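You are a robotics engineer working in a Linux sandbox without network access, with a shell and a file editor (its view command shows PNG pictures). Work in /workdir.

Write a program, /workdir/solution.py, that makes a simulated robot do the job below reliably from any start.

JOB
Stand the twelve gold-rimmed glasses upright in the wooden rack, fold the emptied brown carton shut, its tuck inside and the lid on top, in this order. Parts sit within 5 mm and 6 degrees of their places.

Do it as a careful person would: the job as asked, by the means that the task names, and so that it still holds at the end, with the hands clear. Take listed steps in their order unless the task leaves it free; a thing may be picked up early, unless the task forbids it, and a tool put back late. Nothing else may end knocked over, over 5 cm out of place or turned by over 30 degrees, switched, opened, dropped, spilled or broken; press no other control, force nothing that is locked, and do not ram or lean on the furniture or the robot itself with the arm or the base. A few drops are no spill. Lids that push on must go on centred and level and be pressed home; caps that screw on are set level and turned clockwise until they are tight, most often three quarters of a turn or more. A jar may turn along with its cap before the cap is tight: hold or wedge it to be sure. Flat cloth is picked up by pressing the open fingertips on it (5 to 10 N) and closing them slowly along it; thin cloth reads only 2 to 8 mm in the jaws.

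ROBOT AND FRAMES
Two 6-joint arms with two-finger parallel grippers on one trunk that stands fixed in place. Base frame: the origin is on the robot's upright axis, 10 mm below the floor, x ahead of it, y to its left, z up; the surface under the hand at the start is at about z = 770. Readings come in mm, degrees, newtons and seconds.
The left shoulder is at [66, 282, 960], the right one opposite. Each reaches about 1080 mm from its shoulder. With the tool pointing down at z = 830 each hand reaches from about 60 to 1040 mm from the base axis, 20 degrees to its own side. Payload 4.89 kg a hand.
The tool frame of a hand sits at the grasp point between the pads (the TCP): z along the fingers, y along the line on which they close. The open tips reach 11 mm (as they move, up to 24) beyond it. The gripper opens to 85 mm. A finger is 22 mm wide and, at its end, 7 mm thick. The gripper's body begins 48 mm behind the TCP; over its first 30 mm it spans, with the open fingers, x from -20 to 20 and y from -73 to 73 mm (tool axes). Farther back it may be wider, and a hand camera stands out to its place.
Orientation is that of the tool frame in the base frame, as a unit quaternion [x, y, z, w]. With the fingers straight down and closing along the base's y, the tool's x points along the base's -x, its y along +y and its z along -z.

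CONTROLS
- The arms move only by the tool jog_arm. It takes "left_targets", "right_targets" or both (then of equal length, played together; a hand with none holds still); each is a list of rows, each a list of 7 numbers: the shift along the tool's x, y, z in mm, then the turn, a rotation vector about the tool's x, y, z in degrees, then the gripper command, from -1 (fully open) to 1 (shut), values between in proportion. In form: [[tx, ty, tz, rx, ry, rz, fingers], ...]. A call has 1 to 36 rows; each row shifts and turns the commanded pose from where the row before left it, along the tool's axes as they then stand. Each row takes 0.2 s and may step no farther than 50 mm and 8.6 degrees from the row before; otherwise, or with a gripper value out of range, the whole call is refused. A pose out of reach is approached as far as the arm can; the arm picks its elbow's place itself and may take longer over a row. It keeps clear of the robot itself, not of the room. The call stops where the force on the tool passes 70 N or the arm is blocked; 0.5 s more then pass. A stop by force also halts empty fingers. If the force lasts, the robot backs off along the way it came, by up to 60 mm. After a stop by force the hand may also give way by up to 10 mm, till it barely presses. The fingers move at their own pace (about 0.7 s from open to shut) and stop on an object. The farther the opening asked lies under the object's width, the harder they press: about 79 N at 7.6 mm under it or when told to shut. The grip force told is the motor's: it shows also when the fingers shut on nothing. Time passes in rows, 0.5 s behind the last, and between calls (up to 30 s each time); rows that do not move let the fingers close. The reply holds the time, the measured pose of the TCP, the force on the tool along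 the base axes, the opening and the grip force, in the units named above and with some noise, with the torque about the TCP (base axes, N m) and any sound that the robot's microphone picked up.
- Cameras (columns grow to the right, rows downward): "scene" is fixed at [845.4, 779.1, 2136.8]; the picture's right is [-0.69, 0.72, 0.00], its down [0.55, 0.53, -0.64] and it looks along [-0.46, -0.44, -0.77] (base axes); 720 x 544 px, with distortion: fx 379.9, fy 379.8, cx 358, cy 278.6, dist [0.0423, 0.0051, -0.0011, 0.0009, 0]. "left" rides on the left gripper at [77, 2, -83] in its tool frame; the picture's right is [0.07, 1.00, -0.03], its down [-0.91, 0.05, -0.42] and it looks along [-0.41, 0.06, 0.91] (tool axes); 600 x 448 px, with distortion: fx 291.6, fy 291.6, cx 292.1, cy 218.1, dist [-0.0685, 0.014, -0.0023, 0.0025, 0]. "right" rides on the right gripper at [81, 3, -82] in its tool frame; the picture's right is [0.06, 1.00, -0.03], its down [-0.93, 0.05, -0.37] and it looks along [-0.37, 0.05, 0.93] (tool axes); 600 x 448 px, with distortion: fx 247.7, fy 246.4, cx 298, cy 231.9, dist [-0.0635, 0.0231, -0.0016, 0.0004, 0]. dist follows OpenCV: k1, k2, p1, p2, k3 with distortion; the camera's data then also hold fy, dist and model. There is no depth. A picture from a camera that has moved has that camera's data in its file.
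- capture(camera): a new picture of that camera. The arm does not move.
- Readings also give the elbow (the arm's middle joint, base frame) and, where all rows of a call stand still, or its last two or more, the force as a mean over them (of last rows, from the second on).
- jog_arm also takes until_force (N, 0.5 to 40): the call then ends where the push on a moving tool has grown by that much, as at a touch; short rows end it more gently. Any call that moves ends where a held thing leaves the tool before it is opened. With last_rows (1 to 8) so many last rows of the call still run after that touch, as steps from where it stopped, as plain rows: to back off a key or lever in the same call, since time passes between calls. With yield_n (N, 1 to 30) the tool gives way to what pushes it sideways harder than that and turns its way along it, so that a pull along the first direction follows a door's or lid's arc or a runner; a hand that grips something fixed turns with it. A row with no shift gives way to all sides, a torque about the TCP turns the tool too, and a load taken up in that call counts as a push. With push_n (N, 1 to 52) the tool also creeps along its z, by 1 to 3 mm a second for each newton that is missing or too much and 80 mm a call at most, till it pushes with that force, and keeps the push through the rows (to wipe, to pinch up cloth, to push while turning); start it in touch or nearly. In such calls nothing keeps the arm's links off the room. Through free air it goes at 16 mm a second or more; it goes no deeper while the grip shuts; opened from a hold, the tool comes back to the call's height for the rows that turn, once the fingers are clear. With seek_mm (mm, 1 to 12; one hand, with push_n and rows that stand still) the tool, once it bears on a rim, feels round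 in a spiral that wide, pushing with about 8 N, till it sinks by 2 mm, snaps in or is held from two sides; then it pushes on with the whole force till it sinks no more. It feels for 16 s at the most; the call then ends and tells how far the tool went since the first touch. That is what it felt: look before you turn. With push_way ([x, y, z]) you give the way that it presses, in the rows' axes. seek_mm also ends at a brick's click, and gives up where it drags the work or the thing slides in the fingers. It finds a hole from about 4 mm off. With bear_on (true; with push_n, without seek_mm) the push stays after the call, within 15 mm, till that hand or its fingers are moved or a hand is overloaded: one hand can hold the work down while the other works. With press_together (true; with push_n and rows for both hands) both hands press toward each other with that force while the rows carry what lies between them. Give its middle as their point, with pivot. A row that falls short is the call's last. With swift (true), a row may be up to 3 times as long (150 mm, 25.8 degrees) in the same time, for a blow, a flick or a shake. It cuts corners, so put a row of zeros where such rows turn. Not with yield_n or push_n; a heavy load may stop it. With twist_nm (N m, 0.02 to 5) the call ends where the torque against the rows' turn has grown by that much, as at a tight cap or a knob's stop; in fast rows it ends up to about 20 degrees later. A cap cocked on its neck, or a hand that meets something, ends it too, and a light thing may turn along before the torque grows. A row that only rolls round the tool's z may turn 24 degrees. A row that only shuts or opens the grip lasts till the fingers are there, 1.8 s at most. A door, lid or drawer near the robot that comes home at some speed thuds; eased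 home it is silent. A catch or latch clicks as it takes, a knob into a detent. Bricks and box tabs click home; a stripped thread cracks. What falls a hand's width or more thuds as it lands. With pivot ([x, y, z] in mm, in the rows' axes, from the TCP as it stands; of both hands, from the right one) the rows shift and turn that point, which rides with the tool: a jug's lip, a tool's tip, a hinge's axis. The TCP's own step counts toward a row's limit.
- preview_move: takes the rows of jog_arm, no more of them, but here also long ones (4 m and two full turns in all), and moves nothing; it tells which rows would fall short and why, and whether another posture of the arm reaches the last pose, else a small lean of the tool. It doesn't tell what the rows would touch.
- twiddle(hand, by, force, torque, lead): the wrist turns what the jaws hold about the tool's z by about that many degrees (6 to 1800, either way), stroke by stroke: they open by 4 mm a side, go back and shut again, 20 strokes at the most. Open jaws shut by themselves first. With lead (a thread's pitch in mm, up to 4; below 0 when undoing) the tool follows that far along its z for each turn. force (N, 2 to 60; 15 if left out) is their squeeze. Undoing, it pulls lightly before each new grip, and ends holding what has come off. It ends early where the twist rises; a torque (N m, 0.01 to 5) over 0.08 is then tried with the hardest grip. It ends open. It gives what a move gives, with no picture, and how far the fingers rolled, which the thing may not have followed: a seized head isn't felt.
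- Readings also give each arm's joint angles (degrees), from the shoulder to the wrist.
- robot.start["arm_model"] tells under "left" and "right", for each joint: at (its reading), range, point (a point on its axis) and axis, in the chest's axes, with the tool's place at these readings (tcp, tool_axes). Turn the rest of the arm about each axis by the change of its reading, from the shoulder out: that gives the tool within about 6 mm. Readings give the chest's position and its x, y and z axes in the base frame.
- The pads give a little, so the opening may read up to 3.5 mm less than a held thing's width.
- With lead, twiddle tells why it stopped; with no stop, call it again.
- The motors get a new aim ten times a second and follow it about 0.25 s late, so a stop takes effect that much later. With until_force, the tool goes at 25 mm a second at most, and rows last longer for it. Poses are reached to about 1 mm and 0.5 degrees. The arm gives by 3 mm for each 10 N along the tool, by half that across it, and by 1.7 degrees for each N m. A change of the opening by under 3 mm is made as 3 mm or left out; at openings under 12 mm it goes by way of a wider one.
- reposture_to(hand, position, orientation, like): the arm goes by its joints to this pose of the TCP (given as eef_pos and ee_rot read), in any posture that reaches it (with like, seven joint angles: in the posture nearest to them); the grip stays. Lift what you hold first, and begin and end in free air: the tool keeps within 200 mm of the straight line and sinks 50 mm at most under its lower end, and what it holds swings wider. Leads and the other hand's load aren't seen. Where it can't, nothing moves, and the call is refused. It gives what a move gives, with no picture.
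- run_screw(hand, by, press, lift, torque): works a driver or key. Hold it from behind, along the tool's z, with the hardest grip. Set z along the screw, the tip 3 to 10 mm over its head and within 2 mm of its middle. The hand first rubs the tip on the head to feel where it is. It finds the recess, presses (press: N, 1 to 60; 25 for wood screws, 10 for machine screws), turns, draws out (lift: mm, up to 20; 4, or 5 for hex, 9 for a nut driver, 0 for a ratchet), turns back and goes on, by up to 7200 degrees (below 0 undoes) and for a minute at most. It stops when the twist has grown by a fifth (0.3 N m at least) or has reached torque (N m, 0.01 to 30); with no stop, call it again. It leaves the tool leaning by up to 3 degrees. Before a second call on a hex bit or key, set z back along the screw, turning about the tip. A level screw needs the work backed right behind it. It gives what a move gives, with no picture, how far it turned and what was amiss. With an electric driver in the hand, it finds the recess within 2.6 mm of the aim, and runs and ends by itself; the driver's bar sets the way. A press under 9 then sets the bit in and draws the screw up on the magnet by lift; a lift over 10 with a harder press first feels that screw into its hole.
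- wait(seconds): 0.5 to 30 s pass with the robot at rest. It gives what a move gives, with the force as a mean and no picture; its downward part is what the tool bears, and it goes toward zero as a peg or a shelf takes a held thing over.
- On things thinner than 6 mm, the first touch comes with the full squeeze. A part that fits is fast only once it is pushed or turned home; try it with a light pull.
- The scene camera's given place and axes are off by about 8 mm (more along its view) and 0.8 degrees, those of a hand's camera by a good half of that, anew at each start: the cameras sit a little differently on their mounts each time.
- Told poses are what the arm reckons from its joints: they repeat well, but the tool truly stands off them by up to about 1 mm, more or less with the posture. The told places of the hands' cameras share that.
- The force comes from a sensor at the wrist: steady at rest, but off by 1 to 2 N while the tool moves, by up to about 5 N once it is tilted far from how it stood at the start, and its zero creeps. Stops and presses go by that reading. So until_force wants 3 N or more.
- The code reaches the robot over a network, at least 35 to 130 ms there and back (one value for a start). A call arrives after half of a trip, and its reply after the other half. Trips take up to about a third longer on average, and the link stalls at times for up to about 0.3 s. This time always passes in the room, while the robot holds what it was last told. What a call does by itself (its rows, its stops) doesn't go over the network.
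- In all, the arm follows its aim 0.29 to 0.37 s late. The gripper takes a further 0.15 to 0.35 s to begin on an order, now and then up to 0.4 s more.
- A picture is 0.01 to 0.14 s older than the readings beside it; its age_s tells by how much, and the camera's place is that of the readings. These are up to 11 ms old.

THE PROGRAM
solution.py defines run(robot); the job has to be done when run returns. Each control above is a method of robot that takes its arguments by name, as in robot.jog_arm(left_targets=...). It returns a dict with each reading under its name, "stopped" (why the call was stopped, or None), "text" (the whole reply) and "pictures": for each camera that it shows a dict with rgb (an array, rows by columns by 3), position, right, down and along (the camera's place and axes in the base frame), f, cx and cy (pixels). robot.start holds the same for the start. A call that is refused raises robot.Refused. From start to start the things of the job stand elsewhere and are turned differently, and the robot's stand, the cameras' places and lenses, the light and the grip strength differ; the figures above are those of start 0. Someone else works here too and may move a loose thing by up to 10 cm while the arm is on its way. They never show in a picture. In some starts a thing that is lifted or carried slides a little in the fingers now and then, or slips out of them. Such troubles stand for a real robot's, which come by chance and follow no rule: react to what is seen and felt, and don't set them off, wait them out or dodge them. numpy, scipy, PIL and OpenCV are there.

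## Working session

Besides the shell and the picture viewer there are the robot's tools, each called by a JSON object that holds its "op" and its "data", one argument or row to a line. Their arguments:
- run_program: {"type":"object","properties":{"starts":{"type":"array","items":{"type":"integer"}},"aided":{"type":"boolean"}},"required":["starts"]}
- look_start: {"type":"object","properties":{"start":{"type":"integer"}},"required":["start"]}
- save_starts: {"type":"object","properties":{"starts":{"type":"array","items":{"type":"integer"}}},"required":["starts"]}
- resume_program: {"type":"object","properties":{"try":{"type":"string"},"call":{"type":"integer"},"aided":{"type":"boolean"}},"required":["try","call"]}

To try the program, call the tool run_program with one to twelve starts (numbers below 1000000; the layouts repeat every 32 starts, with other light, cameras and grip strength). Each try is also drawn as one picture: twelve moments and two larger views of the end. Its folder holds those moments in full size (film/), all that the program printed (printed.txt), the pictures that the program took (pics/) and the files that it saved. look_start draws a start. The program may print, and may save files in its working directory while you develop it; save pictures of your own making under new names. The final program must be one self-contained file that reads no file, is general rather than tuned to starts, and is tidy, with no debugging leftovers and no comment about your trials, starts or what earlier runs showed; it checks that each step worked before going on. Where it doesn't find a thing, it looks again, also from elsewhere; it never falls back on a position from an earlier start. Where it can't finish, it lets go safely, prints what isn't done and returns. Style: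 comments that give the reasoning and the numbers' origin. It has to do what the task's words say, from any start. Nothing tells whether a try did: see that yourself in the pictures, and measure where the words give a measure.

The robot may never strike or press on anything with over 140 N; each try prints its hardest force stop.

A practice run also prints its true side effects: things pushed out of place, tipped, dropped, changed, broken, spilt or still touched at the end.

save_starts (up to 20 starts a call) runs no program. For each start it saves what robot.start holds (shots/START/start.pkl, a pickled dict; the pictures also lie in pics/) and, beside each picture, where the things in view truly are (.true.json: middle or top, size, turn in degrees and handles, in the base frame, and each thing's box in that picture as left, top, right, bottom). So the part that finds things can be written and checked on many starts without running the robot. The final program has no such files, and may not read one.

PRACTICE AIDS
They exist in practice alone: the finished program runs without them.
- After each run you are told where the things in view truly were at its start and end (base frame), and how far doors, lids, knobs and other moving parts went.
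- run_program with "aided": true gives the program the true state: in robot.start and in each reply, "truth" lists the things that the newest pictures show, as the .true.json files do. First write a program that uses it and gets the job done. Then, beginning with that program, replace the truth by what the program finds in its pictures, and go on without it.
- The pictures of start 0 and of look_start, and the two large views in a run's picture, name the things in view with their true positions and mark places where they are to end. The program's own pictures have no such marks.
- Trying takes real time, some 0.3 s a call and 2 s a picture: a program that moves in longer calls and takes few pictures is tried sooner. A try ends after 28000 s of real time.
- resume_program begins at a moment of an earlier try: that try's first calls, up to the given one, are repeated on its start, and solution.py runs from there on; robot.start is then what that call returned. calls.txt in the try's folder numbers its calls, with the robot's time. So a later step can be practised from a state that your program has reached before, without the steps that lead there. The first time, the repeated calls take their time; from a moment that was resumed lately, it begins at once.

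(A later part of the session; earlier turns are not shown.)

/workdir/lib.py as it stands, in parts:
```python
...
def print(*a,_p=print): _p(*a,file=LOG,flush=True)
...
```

```bash
cd /workdir && head -c 1800 runs/113_start221/printed.txt; echo; cat src/e_scene.py; cat src/z_debug.py; cat build.py
```

```text
t: 823.9
left_eef_pos: [603.3, 287.1, 859.6]
left_ee_rot: [0.694, 0.687, -0.151, 0.155]
left_force: [-0.1, -1.2, 15.0]
left_still pressing with: 15
left_torque: [0.1, 0.02, -0.01]
left_finger_gap: 0.0
left_grasp_force: 27.2
left_joint angles: [-11.1, 19.9, 0.0, 114.0, 129.1, 65.5, -102.7]
left_elbow: [203.0, 441.1, 1360.1]
right_eef_pos: [592.7, 151.7, 873.0]
right_ee_rot: [-0.704, 0.71, 0.0, 0.0]
right_force: [0.6, 0.8, -10.3]
right_torque: [0.0, -0.15, 0.02]
right_finger_gap: 24.0
right_grasp_force: 36.7
right_joint angles: [37.2, 45.7, 0.0, 65.4, 111.2, 90.1, -52.4]
right_elbow: [297.9, -231.0, 1257.1]
right joints allow a turn about the tool's z of: [220.0, -120.0]
chest position: [-0.1, 0.0, 960.0]
chest axes: [[1.0, 0.0, 0.0001], [0.0, 1.0, 0.0001], [-0.0001, -0.0001, 1.0]]
stopped in row 13 (right hand): the force on the tool changed by as much as was asked; the commanded pose now lies on the row's line, as far along as the tool got
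{'name': 'wooden glass rack', 'centre': [593.0, 152.0, 844.0], 'size': [274.0, 207.0, 19.0], 'yaw': 0.0, 'tilt': 0, 'foot_top_z': [834.0, 853.0]}
{'name': 'gold-rimmed shot glass', 'centre': [584.0, -160.0, 792.0], 'size': [49.0, 49.0, 68.0], 'yaw': -10.0, 'tilt': 0, 'foot_top_z': [758.0, 826.0]}
{'name': 'gold-rimmed shot glass', 'centre': [692.0, 152.0, 877.0], 'size': [49.0, 49.0, 68.0], 'yaw': 143.0, 'tilt': 0, 'foot_top_z': [843.0, 911.0]}
{'name': 'gold-rimmed shot glass', 'centre': [693.0, 84.0, 877.0], 'size': [49.0, 49.0, 68.0], 'yaw': 4.0, 'tilt': 0, 'foot_top_z': [843.0, 911.0]}
{'name': 'gold-rimmed shot glass', 'centre': [601.0, -91.0, 792.0], 'size': [49.0, 49.0, 68.0], 'yaw': 126.0, 'tilt': 0, 'foot_top_z': [758.0, 826.0]}
{'name': 'gold-rimmed shot glass', 'centre': [694.0, 216.0, 877.0], 'size': [49.0, 49.0, 68.0], 'y
# ------------------------------------------------------------------- keeping track of the things


class Scene:
    """Where rack and carton stand."""

    def __init__(self, link):
        self.left, self.right = link.left, link.right
        self.rack = self.carton = self.size = self.table = None
        self.home = None  # Where the rack is to stand while it is filled.

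    def survey(self):
        """Finds rack and carton, their size and the table's height, and sets the cameras right."""
        for _ in range(3):
            views = self.discover()
            # Twists far apart tell a mount's error from a thing's place; the leans give the height.
            for hand, target, poses in (
                    (self.left, (self.rack.place + self.carton.place) / 2, ((0, -5), (90, 15), (-70, 5), (-150, 30))),
                    (self.right, self.rack.place, ((-90, 15), (0, -10), (70, 5), (150, 30)))):
                views += [hand.look_at(target + 35 * Z, 290, rz(twist) @ ry(lean) @ DOWN) for twist, lean in poses]
                hand.park().go()
            sightings = []
            for view, thing in itertools.product(views, (self.rack, self.carton)):
                if view.sees(thing.edges()[0]).mean() > 0.5:
                    sizes = thing.size * np.linspace(0.96, 1.04, 5)
                    found = search(view, type(thing), thing.place, 200, [thing.yaw], sizes)
                    if refine(view, found, free_size=True) > 0.5 and apart(found.place, thing.place) < 30:
                        sightings.append((view, thing, match(view, found, 1.5)))
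            mounts = self.left.mount, self.right.mount
            if all(sum(view.mount is mount for view, _, _ in sightings) >= 4 for mount in mounts):
                error = adjust(sightings, self.rack, self.carton, mounts)
                if error < 0.4 and all(agreement(view, thing) > 0.4 for view, thing, _ in sightings):
                    self.size, self.table = self.rack.size, self.rack.place[2]
                    return
            for mount in mounts:  # The views disagree, as when a thing was moved meanwhile.
                mount[:] = 0
        raise Trouble("the views of rack and carton do not agree")

    def discover(self):
        """Looks over the table from 46 cm until both things are found; returns the views."""
        views, found = [], {}
        for hand, spot in ((self.left, (730, 100)), (self.right, (700, -100)), (self.left, (620, 280)),
                           (self.right, (600, -280)), (self.left, (830, 150)), (self.right, (830, 0))):
            other = self.right if hand is self.left else self.left
            other.park().go()
            middle = np.array([*spot, TABLE], float)
            views.append(hand.look_at(middle, 460, DOWN))
            for kind in {Rack, Carton} - set(found):
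                thing = search(views[-1], kind, middle, 400, np.arange(-50, 51, 2), np.arange(0.88, 1.13, 0.03))
                if refine(views[-1], thing, free_size=True) > 0.55 and views[-1].sees(thing.edges()[0]).mean() > 0.7:
                    found[kind] = thing
            if len(found) == 2 and len(views) >= 2:
                self.rack, self.carton = found[Rack], found[Carton]
                self.right.park().go()
                return views
        raise Trouble("rack and carton were not both found")

    @staticmethod
    def sight(view, thing, swing):
        """A thing as it now shows within 15 cm and swing degrees of where it was, or None."""
        found = search(view, type(thing), thing.place, 300, thing.yaw + np.arange(-swing, swing + 1, 2), [thing.size])
        # A full rack still shows some 0.4 of its outline; chance edges bear out up to 0.3.
        return found if refine(view, found) > 0.33 and view.sees(found.edges()[0]).mean() > 0.4 else None

    @staticmethod
    def moved(a, b):
        return np.linalg.norm(a.corners() - b.corners(), axis=1).max()

    def follow(self, view, thing, limit=np.inf):
        """Takes a thing's place from a view, if it shows within a limit of the old; returns whether it did."""
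        found = self.sight(view, thing, 10)
        if not found or self.moved(found, thing) > limit:
            return False
        thing.place, thing.yaw = found.place, found.yaw
        return True

    def yard(self):
        """Spots on the free table, 45 mm before the rack's right half and 70 mm apart."""
        racks = [rack for rack in (self.home, self.rack) if rack.place[2] == self.table]
        nearest = min(racks, key=lambda rack: rack.place[0])
        return nearest.at([[-RACK_HALF[0] - 45, -30 - 70 * k / self.size, 0] for k in range(3)])

    def locate(self, hand, thing, tool=None):
        """Finds a thing again from well above it, if need be from further places; returns the view."""
        tool = hand.tool if tool is None else tool
        hand.rise(thing.place[2] + 170)
        for x, y, distance in ((0, 0, 320), (-60, 0, 400), (0, 90, 400), (0, -90, 400), (80, 0, 400)):
            view = hand.look_at(thing.place + [x, y, 20], distance, tool)
            found = self.sight(view, thing, 44)
            if found:
                thing.place, thing.yaw = found.place, found.yaw
                return view
        raise Trouble(f"the {thing.name} was not found again")

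    def approach(self, hand, thing, pose):
        """Goes to a pose that depends on a thing, and follows if that was moved; returns the view from there."""
        for _ in range(4):
            view = hand.to(*pose()).look()
            if self.follow(view, thing, 6):
                return view
            before = copy.deepcopy(thing)
            self.locate(hand, thing)
            if self.moved(before, thing) < 3:  # It was only hidden from close by.
                return hand.to(*pose()).look()
        raise Trouble(f"the {thing.name} does not stay put")
# ---- development only
import pickle, sys, traceback, time as _time
np.set_printoptions(precision=1, suppress=True, linewidth=250)
_LOG = open('log.txt', 'w')
def log(*a): print(*a, file=_LOG, flush=True)
_N = {'call': 0, 'pic': 0, 'truth': {}, 'job': None}
def _where():
    return '<'.join(f'{f.name}' for f in traceback.extract_stack()[::-1] if f.name[0] not in '_<' and f.filename == _where.__code__.co_filename and f.name not in ('run', 'go'))[:60]
_call0 = Link.call
def _call(self, control, **kw):
    r = _call0(self, control, **kw); _N['call'] += 1
    h = kw.get('camera') or ('left' if 'left_targets' in kw else 'right')
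    if control == 'capture':
        _N['truth'] = r.get('truth', []); _N['pic'] += 1; hand = getattr(self, h, None); sc = _N['job'].scene
        pic = dict(r['pictures'][h]); pic['rgb'] = cv2.imencode('.png', pic['rgb'])[1]
        pickle.dump({'pic': pic, 'truth': r.get('truth', []), 'last': {k: v for k, v in r.items() if k not in ('pictures', 'truth')}, 'mount': hand and hand.mount.copy(),
                     'known': _N['job'].glasses and _N['job'].glasses.poses(), 'things': [t and (t.place.copy(), t.yaw, t.size) for t in (sc.rack, sc.carton)]}, open(f"cap{_N['pic']:03d}_{h}.pkl", 'wb'))
        log(f"c{_N['call']} CAP {_N['pic']} {h} {_where()}", ' '.join((f"{t['name'].split()[-2][0]}{t['name'].split()[-1]}={t['now']}" if 'now' in t else f"C{t['centre']}{t['yaw']}/{t['tilt']}".replace('.0','').replace(' ','')) for t in r.get('truth', []) if t['name'].startswith('brown')))
    elif control == 'jog_arm':
        hand = getattr(self, h)
        log(f"c{_N['call']}  {h[0]} t{r['t']:.0f} {_where()}", hand.read('eef_pos'), 'e', hand.read('eef_pos') - hand.place, 'F', hand.read('force'), 'gap', r[h + '_finger_gap'], (r['stopped'] or '')[:90], r.pop('heard', ''), 'REACH' if 'out of reach' in r['text'] else '')
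    return r
Link.call = _call
def _show(x):
    if isinstance(x, Thing): return f'{x.name}{x.place} {x.yaw:.1f} {x.size:.3f}'
    if isinstance(x, Hand): return x.side
    if isinstance(x, (float, np.floating)): return f'{x:.2f}'
    if isinstance(x, (tuple, list)) and len(x) < 13: return '(' + ' '.join(map(_show, x)) + ')'
    return str(x) if isinstance(x, (np.ndarray, int, bool, np.bool_, type(None))) and np.size(x) < 13 else '.'
def _spy(f, name, out):
    def _w(*a, **k):
        r = f(*a, **k); log('    ' + name, out(r, *a, **k)); return r
    return _w
refine = _spy(refine, 'fit', lambda r, v, t, **k: f'{_show(t)} q{r:.2f} seen{v.sees(t.edges()[0]).mean():.2f}')
adjust = _spy(adjust, 'adjust', lambda r, s, a, b, m: f'{r:.2f} n{len(s)} {_show(a)} {_show(b)} {m} {[round(agreement(v, t), 2) for v, t, _ in s]}'.replace('np.float64', ''))
find_rim = _spy(find_rim, 'rim', lambda r, v, c, s, sp, axis=Z, **k: f'{_where()[:24]} at {c} off {r[0] - c} tilt {np.degrees(r[1] - axis)} q{r[2]:.2f}')
find_glass = _spy(find_glass, 'glass', lambda r, v, *a: f"n{len(v)} {r[0][:3]} {r[0][3:] * 100} q{r[1]:.2f} true " + str(min(((round(np.linalg.norm(t['centre'] - r[0][:3])), t['tilt']) for t in _N['truth'] if 'shot' in t['name']), default=0)))
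Hand.lowest = _spy(Hand.lowest, 'lowest', lambda r, h: f"{(r - _N['job'].scene.table) / _N['job'].scene.size:.1f}")
_init0 = Job.__init__
def _init(self, link): _N['job'] = self; _init0(self, link)
Job.__init__ = _init
def _plain(o): return {k: v for k, v in vars(o).items() if not isinstance(v, (Hand, Link, Scene, Thing, Glasses, Folder, Load))}
def _state():
    j = _N['job']; s = j.scene
    return {n: _plain(o) for n, o in dict(job=j, scene=s, left=j.left, right=j.right, rack=s.rack, carton=s.carton, home=s.home, glasses=j.glasses, folder=j.folder).items()}
def _mark(cls, name):
    f = getattr(cls, name)
    def _w(self, *a, **k):
        log(f"== {name} {_show(a)} after call {_N['call']}")
        pickle.dump(_state(), open(f"state{_N['call']:04d}.pkl", 'wb'))
        try: return f(self, *a, **k)
        except Trouble as t: log('!! TROUBLE', name, repr(t)); raise
    setattr(cls, name, _w)
for _c, _ns in ((Job, 'fold weigh_down take_rack recover'), (Glasses, 'rack_upright rack_upturned rack_loose'), (Folder, 'raise_front fold_flap fold_lid')):
    for _n in _ns.split(): _mark(_c, _n)
def watch():
    g0 = Hand.go
    def go(s, **k):
        had = bool(s.rows); r = g0(s, **k)
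        if had and watch.on: s.link.call("capture", camera="right"); s.link.call("capture", camera="left")
        return r
    Hand.go = go; watch.on = True
def _restore(robot, state, call):
    start = dict(robot.start); start['pictures'] = {h: robot.capture(camera=h)['pictures'][h] for h in ('left', 'right')}
    start['arm_model'] = {'left': {'point': [[60, 420, 0]]}, 'right': {'point': [[60, -420, 0]]}}; start.setdefault('chest position', [0, 0, 960])
    class _R:
        def __getattr__(s, n): return start if n == 'start' else getattr(robot, n)
    j = Job(Link(_R())); s = j.scene; s.rack = Rack(Z, 0, 1); s.home = Rack(Z, 0, 1); vars(s.home).update(copy.deepcopy(state.get('home', state['rack']))); s.carton = Carton(Z, 0, 1); _N['call'] = call + 2
    for n, o in dict(job=j, scene=s, left=j.left, right=j.right, rack=s.rack, carton=s.carton).items(): vars(o).update(state[n])
    j.glasses, j.folder = Glasses(s), Folder(s); vars(j.glasses).update(state['glasses']); vars(j.folder).update(state['folder'])
    j.left.rows = []; j.right.rows = []; j.left.settle(); j.right.settle()
    return j
# usage: build.py [final | dev | resume RUN CALL 'python statements using job']
import sys,glob,pickle
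mode=sys.argv[1] if len(sys.argv)>1 else 'dev'
parts=sorted(glob.glob('/workdir/src/[a-y]_*.py'))+([] if mode=='final' else ['/workdir/src/z_debug.py'])
s='\n\n'.join(open(p).read() for p in parts)
if mode=='resume':
    run,call,code=sys.argv[2],int(sys.argv[3]),sys.argv[4]
    st=open(f'/workdir/runs/{run}/state{call:04d}.pkl','rb').read()
    body='\n'.join('        '+l for l in code.split('\n'))
    s+=f'\ndef run(robot):\n    job=_restore(robot,pickle.loads({st!r}),{call})\n    try:\n{body}\n    except Trouble as t: print("Trouble",t)\n'
if mode=='dev' and len(sys.argv)>2: s+='\n'+open(sys.argv[2]).read()
compile(s,'solution.py','exec'); open('/workdir/solution.py','w').write(s)
```

```bash
cd /workdir && cat > solution.py <<'EOF'
def run(robot):
    s = robot.start
    print({k: s[k] for k in ("right_eef_pos", "right_force", "right_finger_gap", "right_grasp_force")})
    r = robot.capture(camera="scene")
    for t in r.get("truth", []):
        if 'rack' in str(t): print(t)
EOF
```

```text
(no output)
```

{"op": "resume_program", "data": {
  "try": "112_start221",
  "call": 346,
  "aided": true
}}

```text
start 221: the program ran to its end; ended at 802 s after 1 calls; force stops 0; side effects: dozen carton lid is still touched; glass rack is still touched; picture: runs/114_start221/film.png
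truly, at the start (base frame, mm): wooden glass rack middle [756.0, -96.0, 768.0], turned -104.0 degrees; gold-rimmed shot glass middle [897.0, 255.0, 794.0], turned -99.0 degrees; gold-rimmed shot glass middle [889.0, 201.0, 794.0], turned -99.0 degrees; gold-rimmed shot glass middle [880.0, 147.0, 794.0], turned -99.0 degrees; gold-rimmed shot glass middle [871.0, 92.0, 794.0], turned -99.0 degrees; gold-rimmed shot glass middle [841.0, 264.0, 794.0], turned -99.0 degrees; gold-rimmed shot glass middle [833.0, 210.0, 794.0], turned -99.0 degrees; gold-rimmed shot glass middle [824.0, 156.0, 794.0], turned -99.0 degrees; gold-rimmed shot glass middle [815.0, 101.0, 794.0], turned -99.0 degrees; gold-rimmed shot glass middle [785.0, 273.0, 794.0], turned -99.0 degrees; gold-rimmed shot glass middle [777.0, 219.0, 794.0], turned -99.0 degrees; gold-rimmed shot glass middle [768.0, 164.0, 794.0], turned -99.0 degrees; gold-rimmed shot glass middle [759.0, 110.0, 794.0], turned -99.0 degrees; brown carton middle [828.0, 183.0, 793.0], turned -99.0 degrees; kitchen scale tare button middle [609.0, 425.0, 777.0], slid to -0.0 (shut 0.0, open 2.0); brown carton slotted tuck middle [624.0, 215.0, 771.0], turned to 40.0 degrees (shut 0.0, open 80.0)
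truly, at the end (base frame, mm): wooden glass rack middle [756.0, -96.0, 768.0], turned -104.0 degrees; gold-rimmed shot glass middle [584.0, -160.0, 792.0], turned -10.0 degrees; gold-rimmed shot glass middle [734.0, -193.0, 801.0], turned 40.0 degrees; gold-rimmed shot glass middle [668.0, -178.0, 801.0], turned -99.0 degrees; gold-rimmed shot glass middle [601.0, -91.0, 792.0], turned 126.0 degrees; gold-rimmed shot glass middle [795.0, -209.0, 801.0], turned 36.0 degrees; gold-rimmed shot glass middle [779.0, 0.0, 801.0], turned -99.0 degrees; gold-rimmed shot glass middle [814.0, -143.0, 801.0], turned 41.0 degrees; gold-rimmed shot glass middle [683.0, -113.0, 801.0], turned -99.0 degrees; gold-rimmed shot glass middle [700.0, -48.0, 801.0], turned -99.0 degrees; gold-rimmed shot glass middle [830.0, -79.0, 801.0], turned 36.0 degrees; gold-rimmed shot glass middle [715.0, 16.0, 801.0], turned -99.0 degrees; gold-rimmed shot glass middle [845.0, -15.0, 801.0], turned 46.0 degrees; brown carton middle [616.0, 194.0, 793.0], turned -91.0 degrees; brown carton slotted tuck middle [585.0, 195.0, 820.0], turned to 1.7 degrees (shut 0.0, open 80.0); brown carton lid middle [637.0, 194.0, 833.0], turned to -0.0 degrees (shut 0.0, open 100.0)
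truly, parts that move: kitchen scale tare button slides from 0 (shut) to 2 (open) mm: -0 at the start, -0 to -0 on the way, -0 at the end; brown carton slotted tuck turns from 0 (shut) to 80 (open) degrees: 40 at the start, -1.4 to 40.2 on the way, 1.7 at the end; brown carton lid turns from 0 (shut) to 100 (open) degrees: 60 at the start, -0 to 60.6 on the way, -0 at the end; brown carton front wall turns from 0 (shut) to 90 (open) degrees: 90 at the start, 90 to 90 on the way, 90 at the end; brown carton back wall turns from 0 (shut) to 90 (open) degrees: 40.2 at the start, 40.2 to 42.3 on the way, 42.3 at the end; brown carton top flap turns from 0 (shut) to 100 (open) degrees: 87.7 at the start, -0 to 91.3 on the way, -0 at the end
{'right_eef_pos': [756.1, -96.1, 790.7], 'right_force': [-2.4, 1.5, 1.4], 'right_finger_gap': 24.0, 'right_grasp_force': 36.7}
{'name': 'wooden glass rack', 'centre': [756.0, -96.0, 768.0], 'size': [274.0, 207.0, 19.0], 'yaw': -104.0, 'tilt': 0, 'foot_top_z': [758.0, 777.0]}
```

{"op": "resume_program", "data": {
  "try": "112_start221",
  "call": 347,
  "aided": true
}}

```text
start 221: the program ran to its end; ended at 810 s after 1 calls; force stops 0; side effects: dozen carton lid is still touched; glass rack is still touched; picture: runs/115_start221/film.png
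truly, at the start (base frame, mm): wooden glass rack middle [756.0, -96.0, 768.0], turned -104.0 degrees; gold-rimmed shot glass middle [897.0, 255.0, 794.0], turned -99.0 degrees; gold-rimmed shot glass middle [889.0, 201.0, 794.0], turned -99.0 degrees; gold-rimmed shot glass middle [880.0, 147.0, 794.0], turned -99.0 degrees; gold-rimmed shot glass middle [871.0, 92.0, 794.0], turned -99.0 degrees; gold-rimmed shot glass middle [841.0, 264.0, 794.0], turned -99.0 degrees; gold-rimmed shot glass middle [833.0, 210.0, 794.0], turned -99.0 degrees; gold-rimmed shot glass middle [824.0, 156.0, 794.0], turned -99.0 degrees; gold-rimmed shot glass middle [815.0, 101.0, 794.0], turned -99.0 degrees; gold-rimmed shot glass middle [785.0, 273.0, 794.0], turned -99.0 degrees; gold-rimmed shot glass middle [777.0, 219.0, 794.0], turned -99.0 degrees; gold-rimmed shot glass middle [768.0, 164.0, 794.0], turned -99.0 degrees; gold-rimmed shot glass middle [759.0, 110.0, 794.0], turned -99.0 degrees; brown carton middle [828.0, 183.0, 793.0], turned -99.0 degrees; kitchen scale tare button middle [609.0, 425.0, 777.0], slid to -0.0 (shut 0.0, open 2.0); brown carton slotted tuck middle [624.0, 215.0, 771.0], turned to 40.0 degrees (shut 0.0, open 80.0)
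truly, at the end (base frame, mm): wooden glass rack middle [676.0, -95.0, 865.0], turned -56.0 degrees; gold-rimmed shot glass middle [733.0, -177.0, 898.0], turned 88.0 degrees; gold-rimmed shot glass middle [677.0, -216.0, 898.0], turned -52.0 degrees; gold-rimmed shot glass middle [601.0, -91.0, 792.0], turned 126.0 degrees; gold-rimmed shot glass middle [786.0, -142.0, 898.0], turned 83.0 degrees; gold-rimmed shot glass middle [621.0, -13.0, 898.0], turned -51.0 degrees; gold-rimmed shot glass middle [750.0, -84.0, 898.0], turned 88.0 degrees; gold-rimmed shot glass middle [639.0, -160.0, 898.0], turned -51.0 degrees; gold-rimmed shot glass middle [602.0, -104.0, 898.0], turned -51.0 degrees; gold-rimmed shot glass middle [713.0, -29.0, 898.0], turned 84.0 degrees; gold-rimmed shot glass middle [566.0, -50.0, 898.0], turned -51.0 degrees; gold-rimmed shot glass middle [676.0, 25.0, 899.0], turned 93.0 degrees; brown carton middle [616.0, 194.0, 793.0], turned -91.0 degrees; brown carton slotted tuck middle [585.0, 195.0, 820.0], turned to 1.7 degrees (shut 0.0, open 80.0); brown carton lid middle [637.0, 194.0, 833.0], turned to -0.0 degrees (shut 0.0, open 100.0); brown carton top flap middle [557.0, 195.0, 831.0], turned to -0.0 degrees (shut 0.0, open 100.0)
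truly, parts that move: kitchen scale tare button slides from 0 (shut) to 2 (open) mm: -0 at the start, -0 to -0 on the way, -0 at the end; brown carton slotted tuck turns from 0 (shut) to 80 (open) degrees: 40 at the start, 1.7 to 40 on the way, 1.7 at the end; brown carton lid turns from 0 (shut) to 100 (open) degrees: -0 at the start, -0 to -0 on the way, -0 at the end; brown carton top flap turns from 0 (shut) to 100 (open) degrees: -0 at the start, -0 to -0 on the way, -0 at the end
{'right_eef_pos': [676.2, -95.4, 888.3], 'right_force': [-1.0, 0.0, -13.8], 'right_finger_gap': 24.0, 'right_grasp_force': 36.7}
{'name': 'wooden glass rack', 'centre': [676.0, -95.0, 865.0], 'size': [274.0, 207.0, 19.0], 'yaw': -56.0, 'tilt': 0, 'foot_top_z': [855.0, 875.0]}
```

{"op": "resume_program", "data": {
  "try": "112_start221",
  "call": 349,
  "aided": true
}}

```text
start 221: the program ran to its end; ended at 821 s after 1 calls; force stops 0; side effects: dozen carton lid is still touched; glass rack is still touched; picture: runs/116_start221/film.png
truly, at the start (base frame, mm): wooden glass rack middle [756.0, -96.0, 768.0], turned -104.0 degrees; gold-rimmed shot glass middle [897.0, 255.0, 794.0], turned -99.0 degrees; gold-rimmed shot glass middle [889.0, 201.0, 794.0], turned -99.0 degrees; gold-rimmed shot glass middle [880.0, 147.0, 794.0], turned -99.0 degrees; gold-rimmed shot glass middle [871.0, 92.0, 794.0], turned -99.0 degrees; gold-rimmed shot glass middle [841.0, 264.0, 794.0], turned -99.0 degrees; gold-rimmed shot glass middle [833.0, 210.0, 794.0], turned -99.0 degrees; gold-rimmed shot glass middle [824.0, 156.0, 794.0], turned -99.0 degrees; gold-rimmed shot glass middle [815.0, 101.0, 794.0], turned -99.0 degrees; gold-rimmed shot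 glass middle [785.0, 273.0, 794.0], turned -99.0 degrees; gold-rimmed shot glass middle [777.0, 219.0, 794.0], turned -99.0 degrees; gold-rimmed shot glass middle [768.0, 164.0, 794.0], turned -99.0 degrees; gold-rimmed shot glass middle [759.0, 110.0, 794.0], turned -99.0 degrees; brown carton middle [828.0, 183.0, 793.0], turned -99.0 degrees; kitchen scale tare button middle [609.0, 425.0, 777.0], slid to -0.0 (shut 0.0, open 2.0); brown carton slotted tuck middle [624.0, 215.0, 771.0], turned to 40.0 degrees (shut 0.0, open 80.0)
truly, at the end (base frame, mm): wooden glass rack middle [592.0, 152.0, 866.0], turned -1.0 degrees; gold-rimmed shot glass middle [584.0, -160.0, 792.0], turned -10.0 degrees; gold-rimmed shot glass middle [691.0, 152.0, 899.0], turned 143.0 degrees; gold-rimmed shot glass middle [692.0, 85.0, 898.0], turned 4.0 degrees; gold-rimmed shot glass middle [601.0, -91.0, 792.0], turned 126.0 degrees; gold-rimmed shot glass middle [693.0, 216.0, 899.0], turned 139.0 degrees; gold-rimmed shot glass middle [493.0, 153.0, 899.0], turned 4.0 degrees; gold-rimmed shot glass middle [624.0, 219.0, 899.0], turned 144.0 degrees; gold-rimmed shot glass middle [625.0, 85.0, 898.0], turned 4.0 degrees; gold-rimmed shot glass middle [558.0, 86.0, 899.0], turned 4.0 degrees; gold-rimmed shot glass middle [558.0, 220.0, 899.0], turned 139.0 degrees; gold-rimmed shot glass middle [492.0, 220.0, 900.0], turned 148.0 degrees; brown carton middle [617.0, 194.0, 793.0], turned -91.0 degrees; brown carton top flap middle [557.0, 195.0, 831.0], turned to -0.0 degrees (shut 0.0, open 100.0); brown carton slotted tuck middle [585.0, 195.0, 820.0], turned to 1.7 degrees (shut 0.0, open 80.0); brown carton lid middle [637.0, 194.0, 833.0], turned to -0.0 degrees (shut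 0.0, open 100.0)
truly, parts that move: kitchen scale tare button slides from 0 (shut) to 2 (open) mm: -0 at the start, -0 to -0 on the way, -0 at the end; brown carton slotted tuck turns from 0 (shut) to 80 (open) degrees: 40 at the start, 1.7 to 40 on the way, 1.7 at the end; brown carton lid turns from 0 (shut) to 100 (open) degrees: -0 at the start, -0 to -0 on the way, -0 at the end; brown carton top flap turns from 0 (shut) to 100 (open) degrees: -0 at the start, -0 to -0 on the way, -0 at the end
{'right_eef_pos': [592.0, 152.2, 889.0], 'right_force': [-0.5, -0.1, -13.9], 'right_finger_gap': 24.0, 'right_grasp_force': 36.7}
{'name': 'wooden glass rack', 'centre': [592.0, 152.0, 866.0], 'size': [274.0, 207.0, 19.0], 'yaw': -1.0, 'tilt': 0, 'foot_top_z': [855.0, 876.0]}
```

```bash
cd /workdir && cp /tmp/final_112.py solution.py && cat src/f_glasses.py
```

```text
# --------------------------------------------------------------------------------- the glasses

STANDING = 0.72  # A glass can be taken from inside up to a tilt of 44 degrees; this is its cosine.
ON_RIM = -0.95  # Within 18 degrees of upturned it can be taken by its foot.
# Three rounds of views from all sides, as the left tool's twist and lean: up to 45 degrees off plumb.
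LOOKS = (((90, -15), (0, -10), (-90, -15), (-150, -5)), ((-120, 0), (-45, -25), (45, -25), (120, 0)),
         ((70, 0), (20, 20), (-20, -25), (-70, 0)))


class Glasses:
    """Knows where each glass is, and moves them between carton, rack and table.

    A glass is struck off these lists when work on it begins, so after any trouble it is looked for anew.
    """

    def __init__(self, scene):
        self.scene, self.left, self.right = scene, scene.left, scene.right
        self.rack, self.carton, self.size = scene.rack, scene.carton, scene.size
        self.height = GLASS_HEIGHT * self.size
        self.upright, self.upturned = [], []  # Seats in the carton.
        self.racked = set()  # Seats in the rack.
        self.loose = []  # Rim and axis of those that are anywhere else.

    def seated(self, seat):
        """Where the rim of a glass is that stands in a pocket."""
        return self.rack.at(pocket(seat) + (GLASS_HEIGHT - POCKET_DEPTH) * Z)

    def clear(self):
        """The height of a hand whose glass passes 16 mm over those in the rack."""
        return self.seated(SEATS[0])[2] + self.height + 16

    def sort(self):
        """Tells upright glasses from upturned ones: only theirs is a rim level with the dividers."""
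        views = [self.scene.locate(self.left, self.carton, rz(self.carton.yaw + twist) @ ry(lean) @ DOWN)
                 for twist, lean in ((40, 8), (0, 0), (-40, 8))]
        for seat in SEATS:
            top = self.carton.at(cell(seat))
            plain = np.mean([find_rim(view, top, self.size, 3)[2] for view in views])
            if 0.55 < plain < 0.85:  # From afar, a rim in shade and a foot with gold shining through look alike.
                close = self.left.fingers(3).look_at(top, 170, rz(self.carton.yaw) @ DOWN)
                plain = find_rim(close, top, self.size, 3)[2]
            (self.upturned if plain < 0.85 else self.upright).append(seat)  # A rim that shows whole scores 1.

    def shares(self, for_left):
        """The free pockets for the left hand (so many nearest to it) and for the right, farthest first."""
        def farthest(hand, seats):
            return sorted(seats, key=lambda seat: hand.spare(self.seated(seat)))

        free = farthest(self.left, set(SEATS) - self.racked)
        split = len(free) - for_left
        return free[split:], farthest(self.right, free[:split])

    def take_from_inside(self, hand, view, rim, axis=Z):
        """Lifts an upright glass clear of its neighbours by spreading the fingers 30 mm inside it."""
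        rim, _, plain = find_rim(view, rim, self.size, 12, axis)
        if plain < PLAIN:
            raise Trouble("a glass is not where it was")
        tool = turn(np.degrees(np.cross(Z, axis))) @ hand.tool
        hand.to(rim + 29 * axis, tool).arrive().to(rim + 28 * axis, tool)
        if hand.feel(-34 * axis, step=5):
            raise Trouble("the fingers did not get into a glass")
        hand.grip(GLASS_RIM * self.size - 28)  # The fingers' backs meet the wall 4 mm short of this.
        hand.load = Load(hand, rim, axis, 0)
        if not hand.holds():
            raise Trouble("the fingers found no glass")
        hand.by((self.height + 22) * Z, step=12)

    def stand_in_rack(self, hand, tool):
        """Lowers the held glass into a free pocket; tool is an orientation in which it hangs upright."""
        lefts, rights = self.shares(len(self.upright) + (hand is self.left))
        seat = (lefts if hand is self.left else rights)[0]
        tool = turn(np.degrees(np.cross(tool @ hand.load.axis, Z))) @ tool
        hold = tool @ hand.load.point
        hand.rise(self.clear() - hold[2], step=20)
        self.scene.approach(hand, self.rack, lambda: (at_height(self.seated(seat), self.clear()) - hold, tool))
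        home = self.seated(seat) - hold
        if hand.to(at_height(home, hand.place[2]), tool).feel(home + 17 * Z - hand.place, force=6, step=5):
            raise Trouble("a glass met something over its pocket")
        hand.settle()
        # A foot has 3 mm of play in its pocket, so tries 4 mm apart can't pass it by.
        for shift in np.vstack([np.zeros(3), 4 * around(6)]):
            if not hand.to(at_height(home + shift, hand.place[2]), tool).feel(home + shift - 10 * Z - hand.place):
                raise Trouble("no glass met the pocket's floor")
            if hand.place[2] < home[2] + 5:
                break
            hand.by(12 * Z)
        else:
            raise Trouble("a glass did not go into its pocket")
        hand.release()
        view = hand.by(45 * Z, step=15).by(40 * Z).look()
        self.scene.follow(view, self.rack)
        if not self.stands(view, seat):
            raise Trouble("a glass does not stand in its pocket")
        self.racked.add(seat)

    def stands(self, view, seat):
        """Whether a rim shows over a pocket; one whose foot rode on the edge would be 12 mm off."""
        rim, _, plain = find_rim(view, self.seated(seat), self.size, 8)
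        return plain > PLAIN and apart(rim, self.seated(seat)) < 6

    def put_down(self, hand):
        """Sets the held glass on the free table, upright, upturned or lying as is nearest to the hold."""
        load = hand.load
        spot = next(spot for spot in self.scene.yard() if all(apart(spot, rim) > 65 for rim, _ in self.loose))
        tool = leaning(self.scene.home.yaw - 90, (load.slant() + 45) % 90 - 45)
        hold = tool @ load.point
        if (tool @ load.axis)[2] < STANDING:  # The left hand is to take it next, even if it rolls by 35 mm.
            spot = max((spot - mm * X for mm in range(0, 130, 10)),
                       key=lambda nearer: min(self.left.spare(at_height(nearer, self.clear())), 50))
        hand.over(spot - hold, self.clear() - hold[2], tool, step=25).to(spot - hold + (self.height + 15) * Z, step=20)
        if not hand.feel(-(self.height + 25) * Z, step=4):
            raise Trouble("no glass met the table")
        hand.release()
        rim = hand.place + hold
        hand.by(45 * Z, step=15).rise(self.clear())
        return rim, tool @ load.axis

    def rack_upright(self):
        seat = self.upright.pop()
        hand, tool = self.left, rz(self.carton.yaw) @ DOWN
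        hand.rise(self.clear() - 10)
        view = self.scene.approach(hand, self.carton, lambda: (self.carton.at(cell(seat)) + 70 * Z, tool, 3))
        self.take_from_inside(hand, view, self.carton.at(cell(seat)))
        self.stand_in_rack(hand, tool)

    def make_room(self, seat):
        """Shifts an upturned glass to where the fingers fit round it; returns its top there, in the carton's axes.

        In its cell only the corners are free, and only for the fingertips' own corners. That weak
        hold takes it to the middle of a double cell, or else out onto the open front wall.
        """
        hand, carton, width = self.left, self.carton, GLASS_FOOT * self.size

        def above(local, height):
            tool = leaning(carton.yaw - 44, 45)
            return carton.at(local) + height * Z - tool @ [-11, 0, tip(width)], tool

        start = cell(seat)
        hand.rise(self.clear() - 10).to(*above(start, 60), width + 4)
        self.scene.approach(hand, carton, lambda: above(start, 35))
        depth = 11 * self.size + 4
        hand.to(*above(start, 3)).by(-8 * Z, step=4).fingers(width + 0.3).to(*above(start, -depth), step=3.1)
        # A small wiggle lets the fingers slide off the dividers' edges, on which they bear with some 10 N.
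        for shift in (X, -2 * X, X + Y, -2 * Y, Y):
            hand.by(1.5 * rz(carton.yaw - 44) @ shift)
        if hand.go(until_force=30) or abs(hand.grip(width - 6) / self.size - 38) > 1.4:  # The pads give by 1 mm.
            hand.fingers(width + 5).go()
            raise Trouble("the fingertips missed an upturned glass")
        hand.load = Load(hand, carton.at(start) - self.height * Z, -Z, width + 5)
        if seat[0] < 2 and (1 - seat[0], seat[1]) not in self.upturned + self.upright:
            end, lift = cell((0.5, seat[1])), 3
        else:
            end, lift = np.array([-120, -CELL_WIDTH / 2, CARTON_TOP]), self.height + 11
        hand.to(hand.measured()[0] + lift * Z, step=12).pause().by(carton.at(end) - carton.at(start), step=12).pause()
        if hand.feel((1 - lift) * Z, force=12, step=5) and hand.place[2] > above(end, 5 - depth)[0][2] + 8:
            raise Trouble("something lies before the carton")
        hand.release()
        hand.by(15 * Z)
        return end

    def take_by_foot(self, top, axis=-Z):
        """Lifts a free upturned glass with the left hand, by the upper 22 mm."""
        hand, heading, width = self.left, self.carton.yaw - 85, GLASS_FOOT * self.size
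        tool = turn(np.degrees(np.cross(-Z, axis))) @ leaning(heading, 30)
        place = top - tool @ [-11, 0, tip(width)] - 5 * rz(heading) @ X
        if hand.to(place - 10 * axis, tool, width + 14).feel(32 * axis, force=12, step=5):
            raise Trouble("the fingers did not get round an upturned glass")
        hand.grip(width - 5)
        hand.load = Load(hand, top + self.height * axis, axis, width + 14)
        if not hand.holds():
            raise Trouble("the fingers missed an upturned glass")
        hand.by((self.height + 20) * Z, step=15)

    def hand_over(self):
        """Passes a glass, lying nearly level, from the left hand at its foot to the right at its rim.

        This is done over the free table. The glass points 5 degrees up and the right hand 25 down,
        which keeps both wrists well above the table.
        """
        left, right = self.left, self.right
        front = min(self.scene.yard()[0][0] + 45, self.carton.corners()[:, 0].min())
        meeting = np.array([max(front - 80, 440), -12, self.scene.table + 105])  # Open fingers span 73 mm a side.
        left.over(meeting + 50 * Y, max(left.place[2], self.clear() - 10))
        for lean in (-60, -95):
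            tool = leaning(90, min(left.load.slant() + lean, 0))
            left.to(meeting - tool @ left.load.point, tool)
        left.arrive()
        rim, axis = left.place + left.tool @ left.load.point, left.tool @ left.load.axis
        tool = leaning(90, 65)
        view = right.to(rim - 60 * tool[:, 2], tool, 60).look()
        seen, seen_axis, plain = find_rim(view, rim, self.size, 14, axis, held=True)
        # It can only have slid square to the jaws' line, x. Across the line of sight one view is good to 4 mm.
        if plain > PLAIN and abs((seen - rim) @ unit(np.cross(X, rim - view.frame()[0]))) > 6:
            rim, axis = np.r_[rim[0], seen[1:]], seen_axis
        width = GLASS_RIM * self.size
        right.to(rim - 45 * tool[:, 2], tool).to(rim - 5 * tool[:, 2], step=15).grip(width - 8)
        right.load = Load(right, rim, axis, width + 8)
        right.load.point[1] = right.load.axis[1] = 0  # The jaws centre it.
        if not right.holds():
            raise Trouble("the right hand missed the glass")
        left.release()
        left.by(-50 * left.tool[:, 2]).to(*left.rest).go()
        right.to(meeting + [0, -20, 60], rz(-90) @ ry(-20) @ DOWN)

    def turn_into_rack(self):
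        self.hand_over()
        # Turned 45 degrees to the rack, the fingers open between the neighbouring glasses.
        self.stand_in_rack(self.right, rz(self.rack.yaw + 45) @ ry(-20) @ DOWN)
        self.right.park().go()

    def rack_upturned(self):
        self.take_by_foot(self.carton.at(self.make_room(self.upturned.pop(0))))
        self.turn_into_rack()

    @staticmethod
    def astride(hand, axis):
        """Fingers down and across a lying glass, with the camera toward its foot if the wrist rolls so far."""
        tool = rz(np.degrees(np.arctan2(axis[1], axis[0]))) @ DOWN
        return tool if -160 < hand.sense * angles(tool)[2] < 120 else tool @ rz(180)

    def way_clear(self, rim, axis):
        """The shift that leaves the open fingers room between a glass and the dividers or the rack's edge."""
        middle, on_end = rim - self.height / 2 * axis, axis[2] < ON_RIM
        for thing, above in ((self.carton, CARTON_TOP - 20), (self.rack, RACK_TOP + 15)):
            u, v, w = thing.local(middle)
            beyond = thing.half[0] + 46 + 26 * abs(axis @ rz(thing.yaw) @ Y)  # They spread across a lying glass.
            if w < above and abs(v) < thing.half[1] + 45 and abs(u) < beyond - 11:
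                if abs(v) < thing.half[1] and u > 26:
                    end = beyond
                else:
                    end = -26 if on_end and thing.covers(middle) else -beyond  # The middle of a double cell will do.
                return thing.at([end, v, w]) - middle
        return np.zeros(3)

    def drag(self, middle, heading, shift):
        """Slides a glass along, under half-open fingers that bear on it with 5 N."""
        hand, tool = self.left, self.astride(self.left, heading)
        if not hand.over(middle, self.clear(), tool, 18).to(middle + 70 * Z, step=20).feel(-38 * Z):
            raise Trouble("the fingers did not meet a glass")
        hand.pause(3).by(shift, step=4).go(push_n=5)
        hand.settle().by(40 * Z, step=15)

    def take_by_side(self, hand, rim, axis):
        """Lifts a lying glass from above, 16 mm from its foot."""
        tool, free = self.astride(hand, axis), GLASS_RIM * self.size + 16
        place = rim - (self.height - 16) * axis + 9 * Z  # The tips end 6 mm over its ground.
        hand.over(place, max(self.clear(), place[2] + 75), tool, free).to(place + 75 * Z, step=20)
        if hand.feel(-75 * Z, step=4) and hand.by(2 * Z).place[2] > place[2] + 8:
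            raise Trouble("the fingers did not get round a lying glass")
        hand.grip(GLASS_FOOT * self.size - 8)
        hand.load = Load(hand, rim, axis, free)
        hand.load.point[1] = hand.load.axis[1] = 0  # The jaws centre it.
        if not hand.holds():
            raise Trouble("the fingers missed a lying glass")
        hand.rise(self.clear(), step=15)

    def rack_loose(self):
        rim, axis = self.loose.pop()
        if axis[2] > STANDING:
            hand = self.right if self.right.spare(rim + 90 * Z) > 0 else self.left
            tool = rz(self.rack.yaw) @ DOWN
            view = hand.over(rim, max(self.clear(), rim[2] + 70), tool, 3).to(rim + 70 * Z).look()
            self.take_from_inside(hand, view, rim, axis)
            self.stand_in_rack(hand, tool)
            hand.park().go()
            return
        middle, on_end = rim - self.height / 2 * axis, axis[2] < ON_RIM
        self.right.park().by(min(middle[1] + 100, 0) * Y).go()  # The two wrists need some 22 cm between them.
        shift = self.way_clear(rim, axis)
        if np.linalg.norm(shift) > 10:
            self.drag(middle, shift if on_end else axis, shift)
            self.look_for_one(self.left, middle + shift)
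            self.left.park().go()
            return
        if on_end:
            self.left.over(rim, max(self.clear(), rim[2] + self.height + 50), leaning(self.carton.yaw - 85, 30))
            self.take_by_foot(rim - self.height * axis, axis)
        else:
            hand = max((self.left, self.right), key=lambda hand: min(hand.spare(at_height(middle, self.clear())), 15))
            self.take_by_side(hand, rim, axis)
            if hand is self.right or hand.load.slant() < 0:  # The camera would be in the right hand's way.
                self.look_for_one(hand, self.put_down(hand)[0])
                hand.park().go()
                return
        self.turn_into_rack()

    def missing(self):
        return len(SEATS) - len(self.upright) - len(self.upturned) - len(self.racked) - len(self.loose)

    def poses(self):
        """Middle and axis of all the glasses on the lists."""
        known = self.loose + [(self.seated(seat), Z) for seat in self.racked]
        known += [(self.carton.at(cell(seat)), Z) for seat in self.upright]
        known += [(self.carton.at(cell(seat)) - self.height * Z, -Z) for seat in self.upturned]
        return np.array([np.r_[rim - self.height / 2 * axis, axis] for rim, axis in known])

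    def enlist(self, middle, axis):
        """Puts a glass that was found on the list to which it belongs."""
        axis = np.sign(axis[2]) * Z if abs(axis[2]) > 0.99 else axis
        seat = min(SEATS, key=lambda seat: apart(self.carton.at(cell(seat)), middle))
        if abs(axis[2]) == 1 and np.linalg.norm(self.carton.at(cell(seat)) - middle - self.height / 2 * Z) < 8:
            (self.upright if axis[2] > 0 else self.upturned).insert(0, seat)
        else:
            self.loose.append((middle + self.height / 2 * axis, axis))

    def look_round(self, hand, point, looks):
        hand.rise(self.clear() + 70, gap=0)
        aim = np.array([max(point[0], 470), point[1], self.scene.table + 30])  # Any nearer folds the elbow up.
        return [hand.look_at(aim, 310, rz(hand.sense * twist) @ ry(lean) @ DOWN) for twist, lean in looks]

    def probe(self, hand, point):
        """The height at which the shut fingers, coming down to a point, touch something; else minus infinity."""
        high = self.clear() + 60
        if hand.spare(at_height(point, high)) < 0:
            high = self.clear()
        touched = hand.over(point, high, DOWN).feel(point + tip(0) * Z - hand.place, step=5)
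        height = hand.lowest() if touched else -np.inf
        hand.rise(high).go()
        return height

    def search_cells(self):
        """Puts a glass on the lists if one stands between the dividers, which hide most of its outline.

        The three likeliest places are tried: a foot can be felt there, or else a rim seen.
        """
        hand, carton, known = self.left, self.carton, self.poses()
        fields = cue_fields(self.look_round(hand, carton.place, LOOKS[0]), known, self.size, 1.5)
        tops = carton.at([cell((row, column)) for row in [*np.linspace(0, 1, 27), 2] for column in range(4)])
        tops = tops[cdist(tops[:, :2], known[:, :2]).min(1) > GLASS_RIM * self.size]
        poses = [np.hstack(np.broadcast_arrays(tops - self.height / 2 * Z, axis)) for axis in (Z, -Z)]
        scores = np.max([likeness(fields, way_up, self.size) for way_up in poses], 0)
        for _ in range(3):
            top = tops[scores.argmax()]
            if abs(self.probe(hand, top - 8 * Z) - top[2]) < 4:
                self.enlist(top - self.height / 2 * Z, -Z)
                return True
            rim, _, plain = find_rim(hand.look(), top, self.size, 12)
            if plain > 0.8:
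                self.enlist(rim - self.height / 2 * Z, Z)
                return True
            scores[np.linalg.norm(tops - top, axis=1) < 25] = -1
        return False

    def look_for_one(self, hand, area):
        """Puts a glass on the lists if one shows within 14 cm of a point, and fresh views or a touch agree."""
        steps = np.arange(-140, 141, 5)
        table = (at_height(area, self.scene.table) + steps[:, None, None] * X + steps[:, None] * Y).reshape(-1, 3)
        # It may also lie on the rack or on the carton, or have sunk some way between rims or dividers.
        levels = ((self.rack, RACK_TOP - 3), (self.rack, RACK_TOP - POCKET_DEPTH + GLASS_HEIGHT - 12),
                  (self.carton, CARTON_TOP - 3), (self.carton, CARTON_TOP - 15))
        grounds = np.vstack([table] + [table[thing.covers(table)] * [1, 1, 0] + thing.at(level * Z) * Z
                                       for thing, level in levels])
        views, guesses = [], []
        for looks in LOOKS:
            views += self.look_round(hand, area, looks)
            pose, score = find_glass(views, grounds, self.poses(), self.size, guesses)
            middle, axis = pose[:3], pose[3:]
            plain = guesses and apart(middle, area) < 10 and score > LIKE
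            if plain or looks is LOOKS[-1] and self.borne_out(hand, middle, axis, score):
                self.enlist(middle, axis)
                return True
            guesses, area = guesses + [pose], middle
        return False

    def borne_out(self, hand, middle, axis, score):
        """Whether a faint outline is a glass that is partly hidden; an upright one's rim never is."""
        if axis[2] > STANDING or hand.spare(at_height(middle, self.clear())) < 0:
            return score > 0.75 * LIKE
        top = self.probe(hand, middle + 14 * Z) if score > 0.4 * LIKE else -np.inf
        on_dividers = abs(top - self.carton.at(CARTON_TOP * Z)[2]) < 3 and axis[2] > ON_RIM
        return 0 < top - middle[2] < 42 and not on_dividers  # Its top is 21 to 39 mm above its middle.

    def count_racked(self):
        """Sees from two sides which pockets hold a glass."""
        seen = set()
        for twist in (-30, 30):
            view = self.scene.locate(self.right, self.rack, rz(self.rack.yaw + twist) @ DOWN)
            seen |= {seat for seat in SEATS if self.stands(view, seat)}
        self.racked = seen
        self.right.park().go()
```

```bash
cd /workdir && cat src/g_carton.py; cat runs/112_start212/printed.txt; wc -l runs/112_start212/calls.txt runs/107_start134/calls.txt; ls runs/112_start212/pics/*.png | wc -l
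```

```text
# ---------------------------------------------------------------------------------- the carton

FRONT_CREASE, BACK_CREASE = np.array([-CARTON_HALF[0], 0, 2]), np.array([CARTON_HALF[0], 0, 2])
RAISED = 35  # The front is let go at this angle, where its spring is too weak to tip the carton.
WIDE_OPEN = 173  # At this angle of the lid the fingertips behind it are 3 mm over the table.
LID_HOLD = 75  # The v at which the left hand holds the lid: far left, to leave room for the rack.


def ray(angle):
    """A direction square to the creases, in the carton's axes: 0 is toward the robot, 90 up."""
    return ry(angle) @ -X


class Folder:
    """Pulls and folds the carton."""

    def __init__(self, scene):
        self.scene, self.left, self.right = scene, scene.left, scene.right
        self.carton, self.size = scene.carton, scene.size

    def touching(self, tool, local, outward):
        """The pose in which the shut fingertips touch a point of a face; tool is in the carton's axes."""
        middle = tip(0) * tool[:, 2]
        foremost = np.min((FINGERTIPS @ tool.T - middle) @ outward)
        yaw = rz(self.carton.yaw)
        return self.carton.at(local) - yaw @ (middle + foremost * outward), yaw @ tool

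    def pinching(self, angle, stretch=0):
        """The pose that holds the tuck's left tab square to wall and flap, these raised by an angle."""
        crease = self.carton.at(FRONT_CREASE + (FRONT_WALL + FLAP + stretch) * ray(angle) + 1.5 * CELL_WIDTH * Y)
        tool = rz(self.carton.yaw) @ ry(angle + 1) @ rz(-90) @ DOWN
        return crease - (tip(0) + 7) * tool[:, 2], tool

    def pinch(self):
        """Takes hold of the tuck with the left hand, which also bends it square."""
        hand, carton = self.left, self.carton
        hand.rise(self.scene.table + 170)
        self.scene.approach(hand, carton, lambda: (carton.at([-130, 50, 190]), self.pinching(0)[1], 40))
        place, tool = self.pinching(0)
        hand.to(place + 30 * Z, tool).arrive().to(place + 25 * Z, tool).to(place, step=12)
        hand.load = Load(hand, place, Z, 14, "tuck")
        if not 0.7 < hand.grip(0) < 4:  # The squeezed card reads 1.5 mm.
            raise Trouble("the fingers missed the tuck")

    def pull(self, shift):
        self.carton.place = self.carton.place + shift
        self.left.to(*self.pinching(3), step=10, swing=2).pause(2).go()

    def press(self, hand, height, part):
        """Bears on a part that should then lie at a height; under 15 N the fingers give by some 2 mm."""
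        hand.bear_down(15)
        if abs(hand.lowest() + 2 - self.carton.at(height * Z)[2]) > 5:
            raise Trouble(f"the {part} does not lie flat")

    def pin(self, hand, tool, viewpoint, v):
        """Holds the carton down where two dividers cross; empty, it tips sooner than its creases bend."""
        if not self.scene.follow(hand.to(*self.touching(tool, viewpoint, Z), 0).look(), self.carton, 15):
            raise Trouble("the carton did not stay in place")
        hand.to(*self.touching(tool, [26, v, CARTON_TOP + 30], Z)).by(-27 * self.size * Z, step=15)
        self.press(hand, CARTON_TOP, "carton")

    def propping(self, angle, clear=2):
        """The right fingertips under the front, raised by an angle; they flatten with it.

        They begin 19 mm from the flap's end and slide to 13 mm past its crease, so the wall rises first.
        """
        along = np.interp(angle, (RAISED, 75, 90, 180), (34, 10, 10, 29))
        sideways = np.interp(angle, (120, 180), (30, 38))  # At 30 the wrist passes between trunk and left arm.
        forward = np.interp(angle, (RAISED, 75, 120, 180), (46, 30, 30, 15))
        outward = ray(angle - 90)
        local = FRONT_CREASE + FRONT_WALL * ray(min(angle, 90)) + along * ray(angle) + clear * outward - 25 * Y
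        return self.touching(oriented(sideways, -forward, -15), local, outward)

    def raise_front(self):
        """Lifts the front by the pinched tuck until the right hand can prop it from below."""
        left, right = self.left, self.right
        self.pin(right, oriented(35, 0, 0), [10, -60, 180], -CELL_WIDTH)
        # Drawn taut: with 1 mm of slack wall and flap would sag by 15 degrees, and bend the tuck by half that.
        for angle, stretch in np.linspace((4, 1), (RAISED, 4), 9):
            left.to(*self.pinching(angle, stretch))
        left.go()
        place, tool = self.propping(RAISED, 13)  # A touch would bend the tuck while that is pinched.
        before = place + 50 * rz(self.carton.yaw) @ ray(RAISED)
        right.over(before, self.carton.at(155 * Z)[2], tool).arrive().to(before, tool).to(place, tool, step=15).go()
        left.release()
        left.by(-35 * left.tool[:, 2], step=12).go()

    def fold_flap(self):
        right = self.right
        self.pin(self.left, rz(-90) @ DOWN, [0, 50, 180], 0)
        for angle in np.linspace(RAISED, 180, 108):
            right.to(*self.propping(angle))
        self.press(right, FLAP_TOP, "flap")

    def behind_lid(self, angle):
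        """The left fingertips behind the lid, near its end, when it is raised by an angle.

        The open back stands anywhere from half up to flat. This path starts behind the flat one,
        stands the lid up, and then folds the wall with it, so it gathers the back wherever it is.
        """
        wall = min(angle, 90)
        # A low lid's edge would jam under the fingers' sloping backs, so they meet it with their flat sides.
        tool = oriented(np.interp(angle, (20, 70), (-25, 0)), 0, np.interp(angle, (30, 80), (-90, -155)))
        length, below = (np.interp(angle, (100, 130), ends) for ends in ((LID, LID - 2), (27, 14)))
        local = BACK_CREASE + BACK_WALL * ray(90 + wall) + length * ray(angle) - below * ray(wall) + LID_HOLD * Y
        return self.touching(tool, local, ray(wall + 90))

    def fold_lid(self):
        left, carton = self.left, self.carton
        clear = carton.at(200 * Z)[2] + 30
        place, tool = self.behind_lid(WIDE_OPEN)
        back = rz(carton.yaw) @ X
        left.rise(clear).arrive().over(place - 40 * back, clear, tool).to(place + 10 * back + 100 * Z, step=25)
        if left.feel(-100 * Z, force=6, step=5):
            raise Trouble("something is in the way behind the lid")
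        for angle in np.linspace(WIDE_OPEN, 2, 108):
            left.to(*self.behind_lid(angle))
        self.press(left, LID_TOP, "lid")
        self.right.by(40 * Z, step=10)
        for twist in (0, 25, -25):
            tool = rz(carton.yaw) @ oriented(25, 0, twist)
            view = self.right.look_at(carton.at([0, -20, LID_TOP]), 290, tool)
            found = self.scene.sight(view, ShutCarton(carton.place, carton.yaw, carton.size), 6)
            if found and agreement(view, found, found.front, reach=5) > 0.5:
                carton.place, carton.yaw = found.place, found.yaw
                return
        raise Trouble("the flap did not stay under the lid")

    def stays_shut(self):
        """Whether the front's top edge still shows in its place, on the strip that the rack leaves free."""
        shut = ShutCarton(self.carton.place, self.carton.yaw, self.size)
        strip = shut.front & (shut.points[:, 1] > LID_HOLD - 20)
        views = [self.left.look_at(shut.at([-60, LID_HOLD, LID_TOP]), 260, rz(shut.yaw) @ oriented(-15, 0, twist))
                 for twist in (0, -25)]
        self.left.park().go()
        return any(agreement(view, shut, strip, reach=5) > 0.5 for view in views)
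Trouble: a glass is not where it was
Done.
  421 runs/112_start212/calls.txt
  416 runs/107_start134/calls.txt
  837 total
90
```

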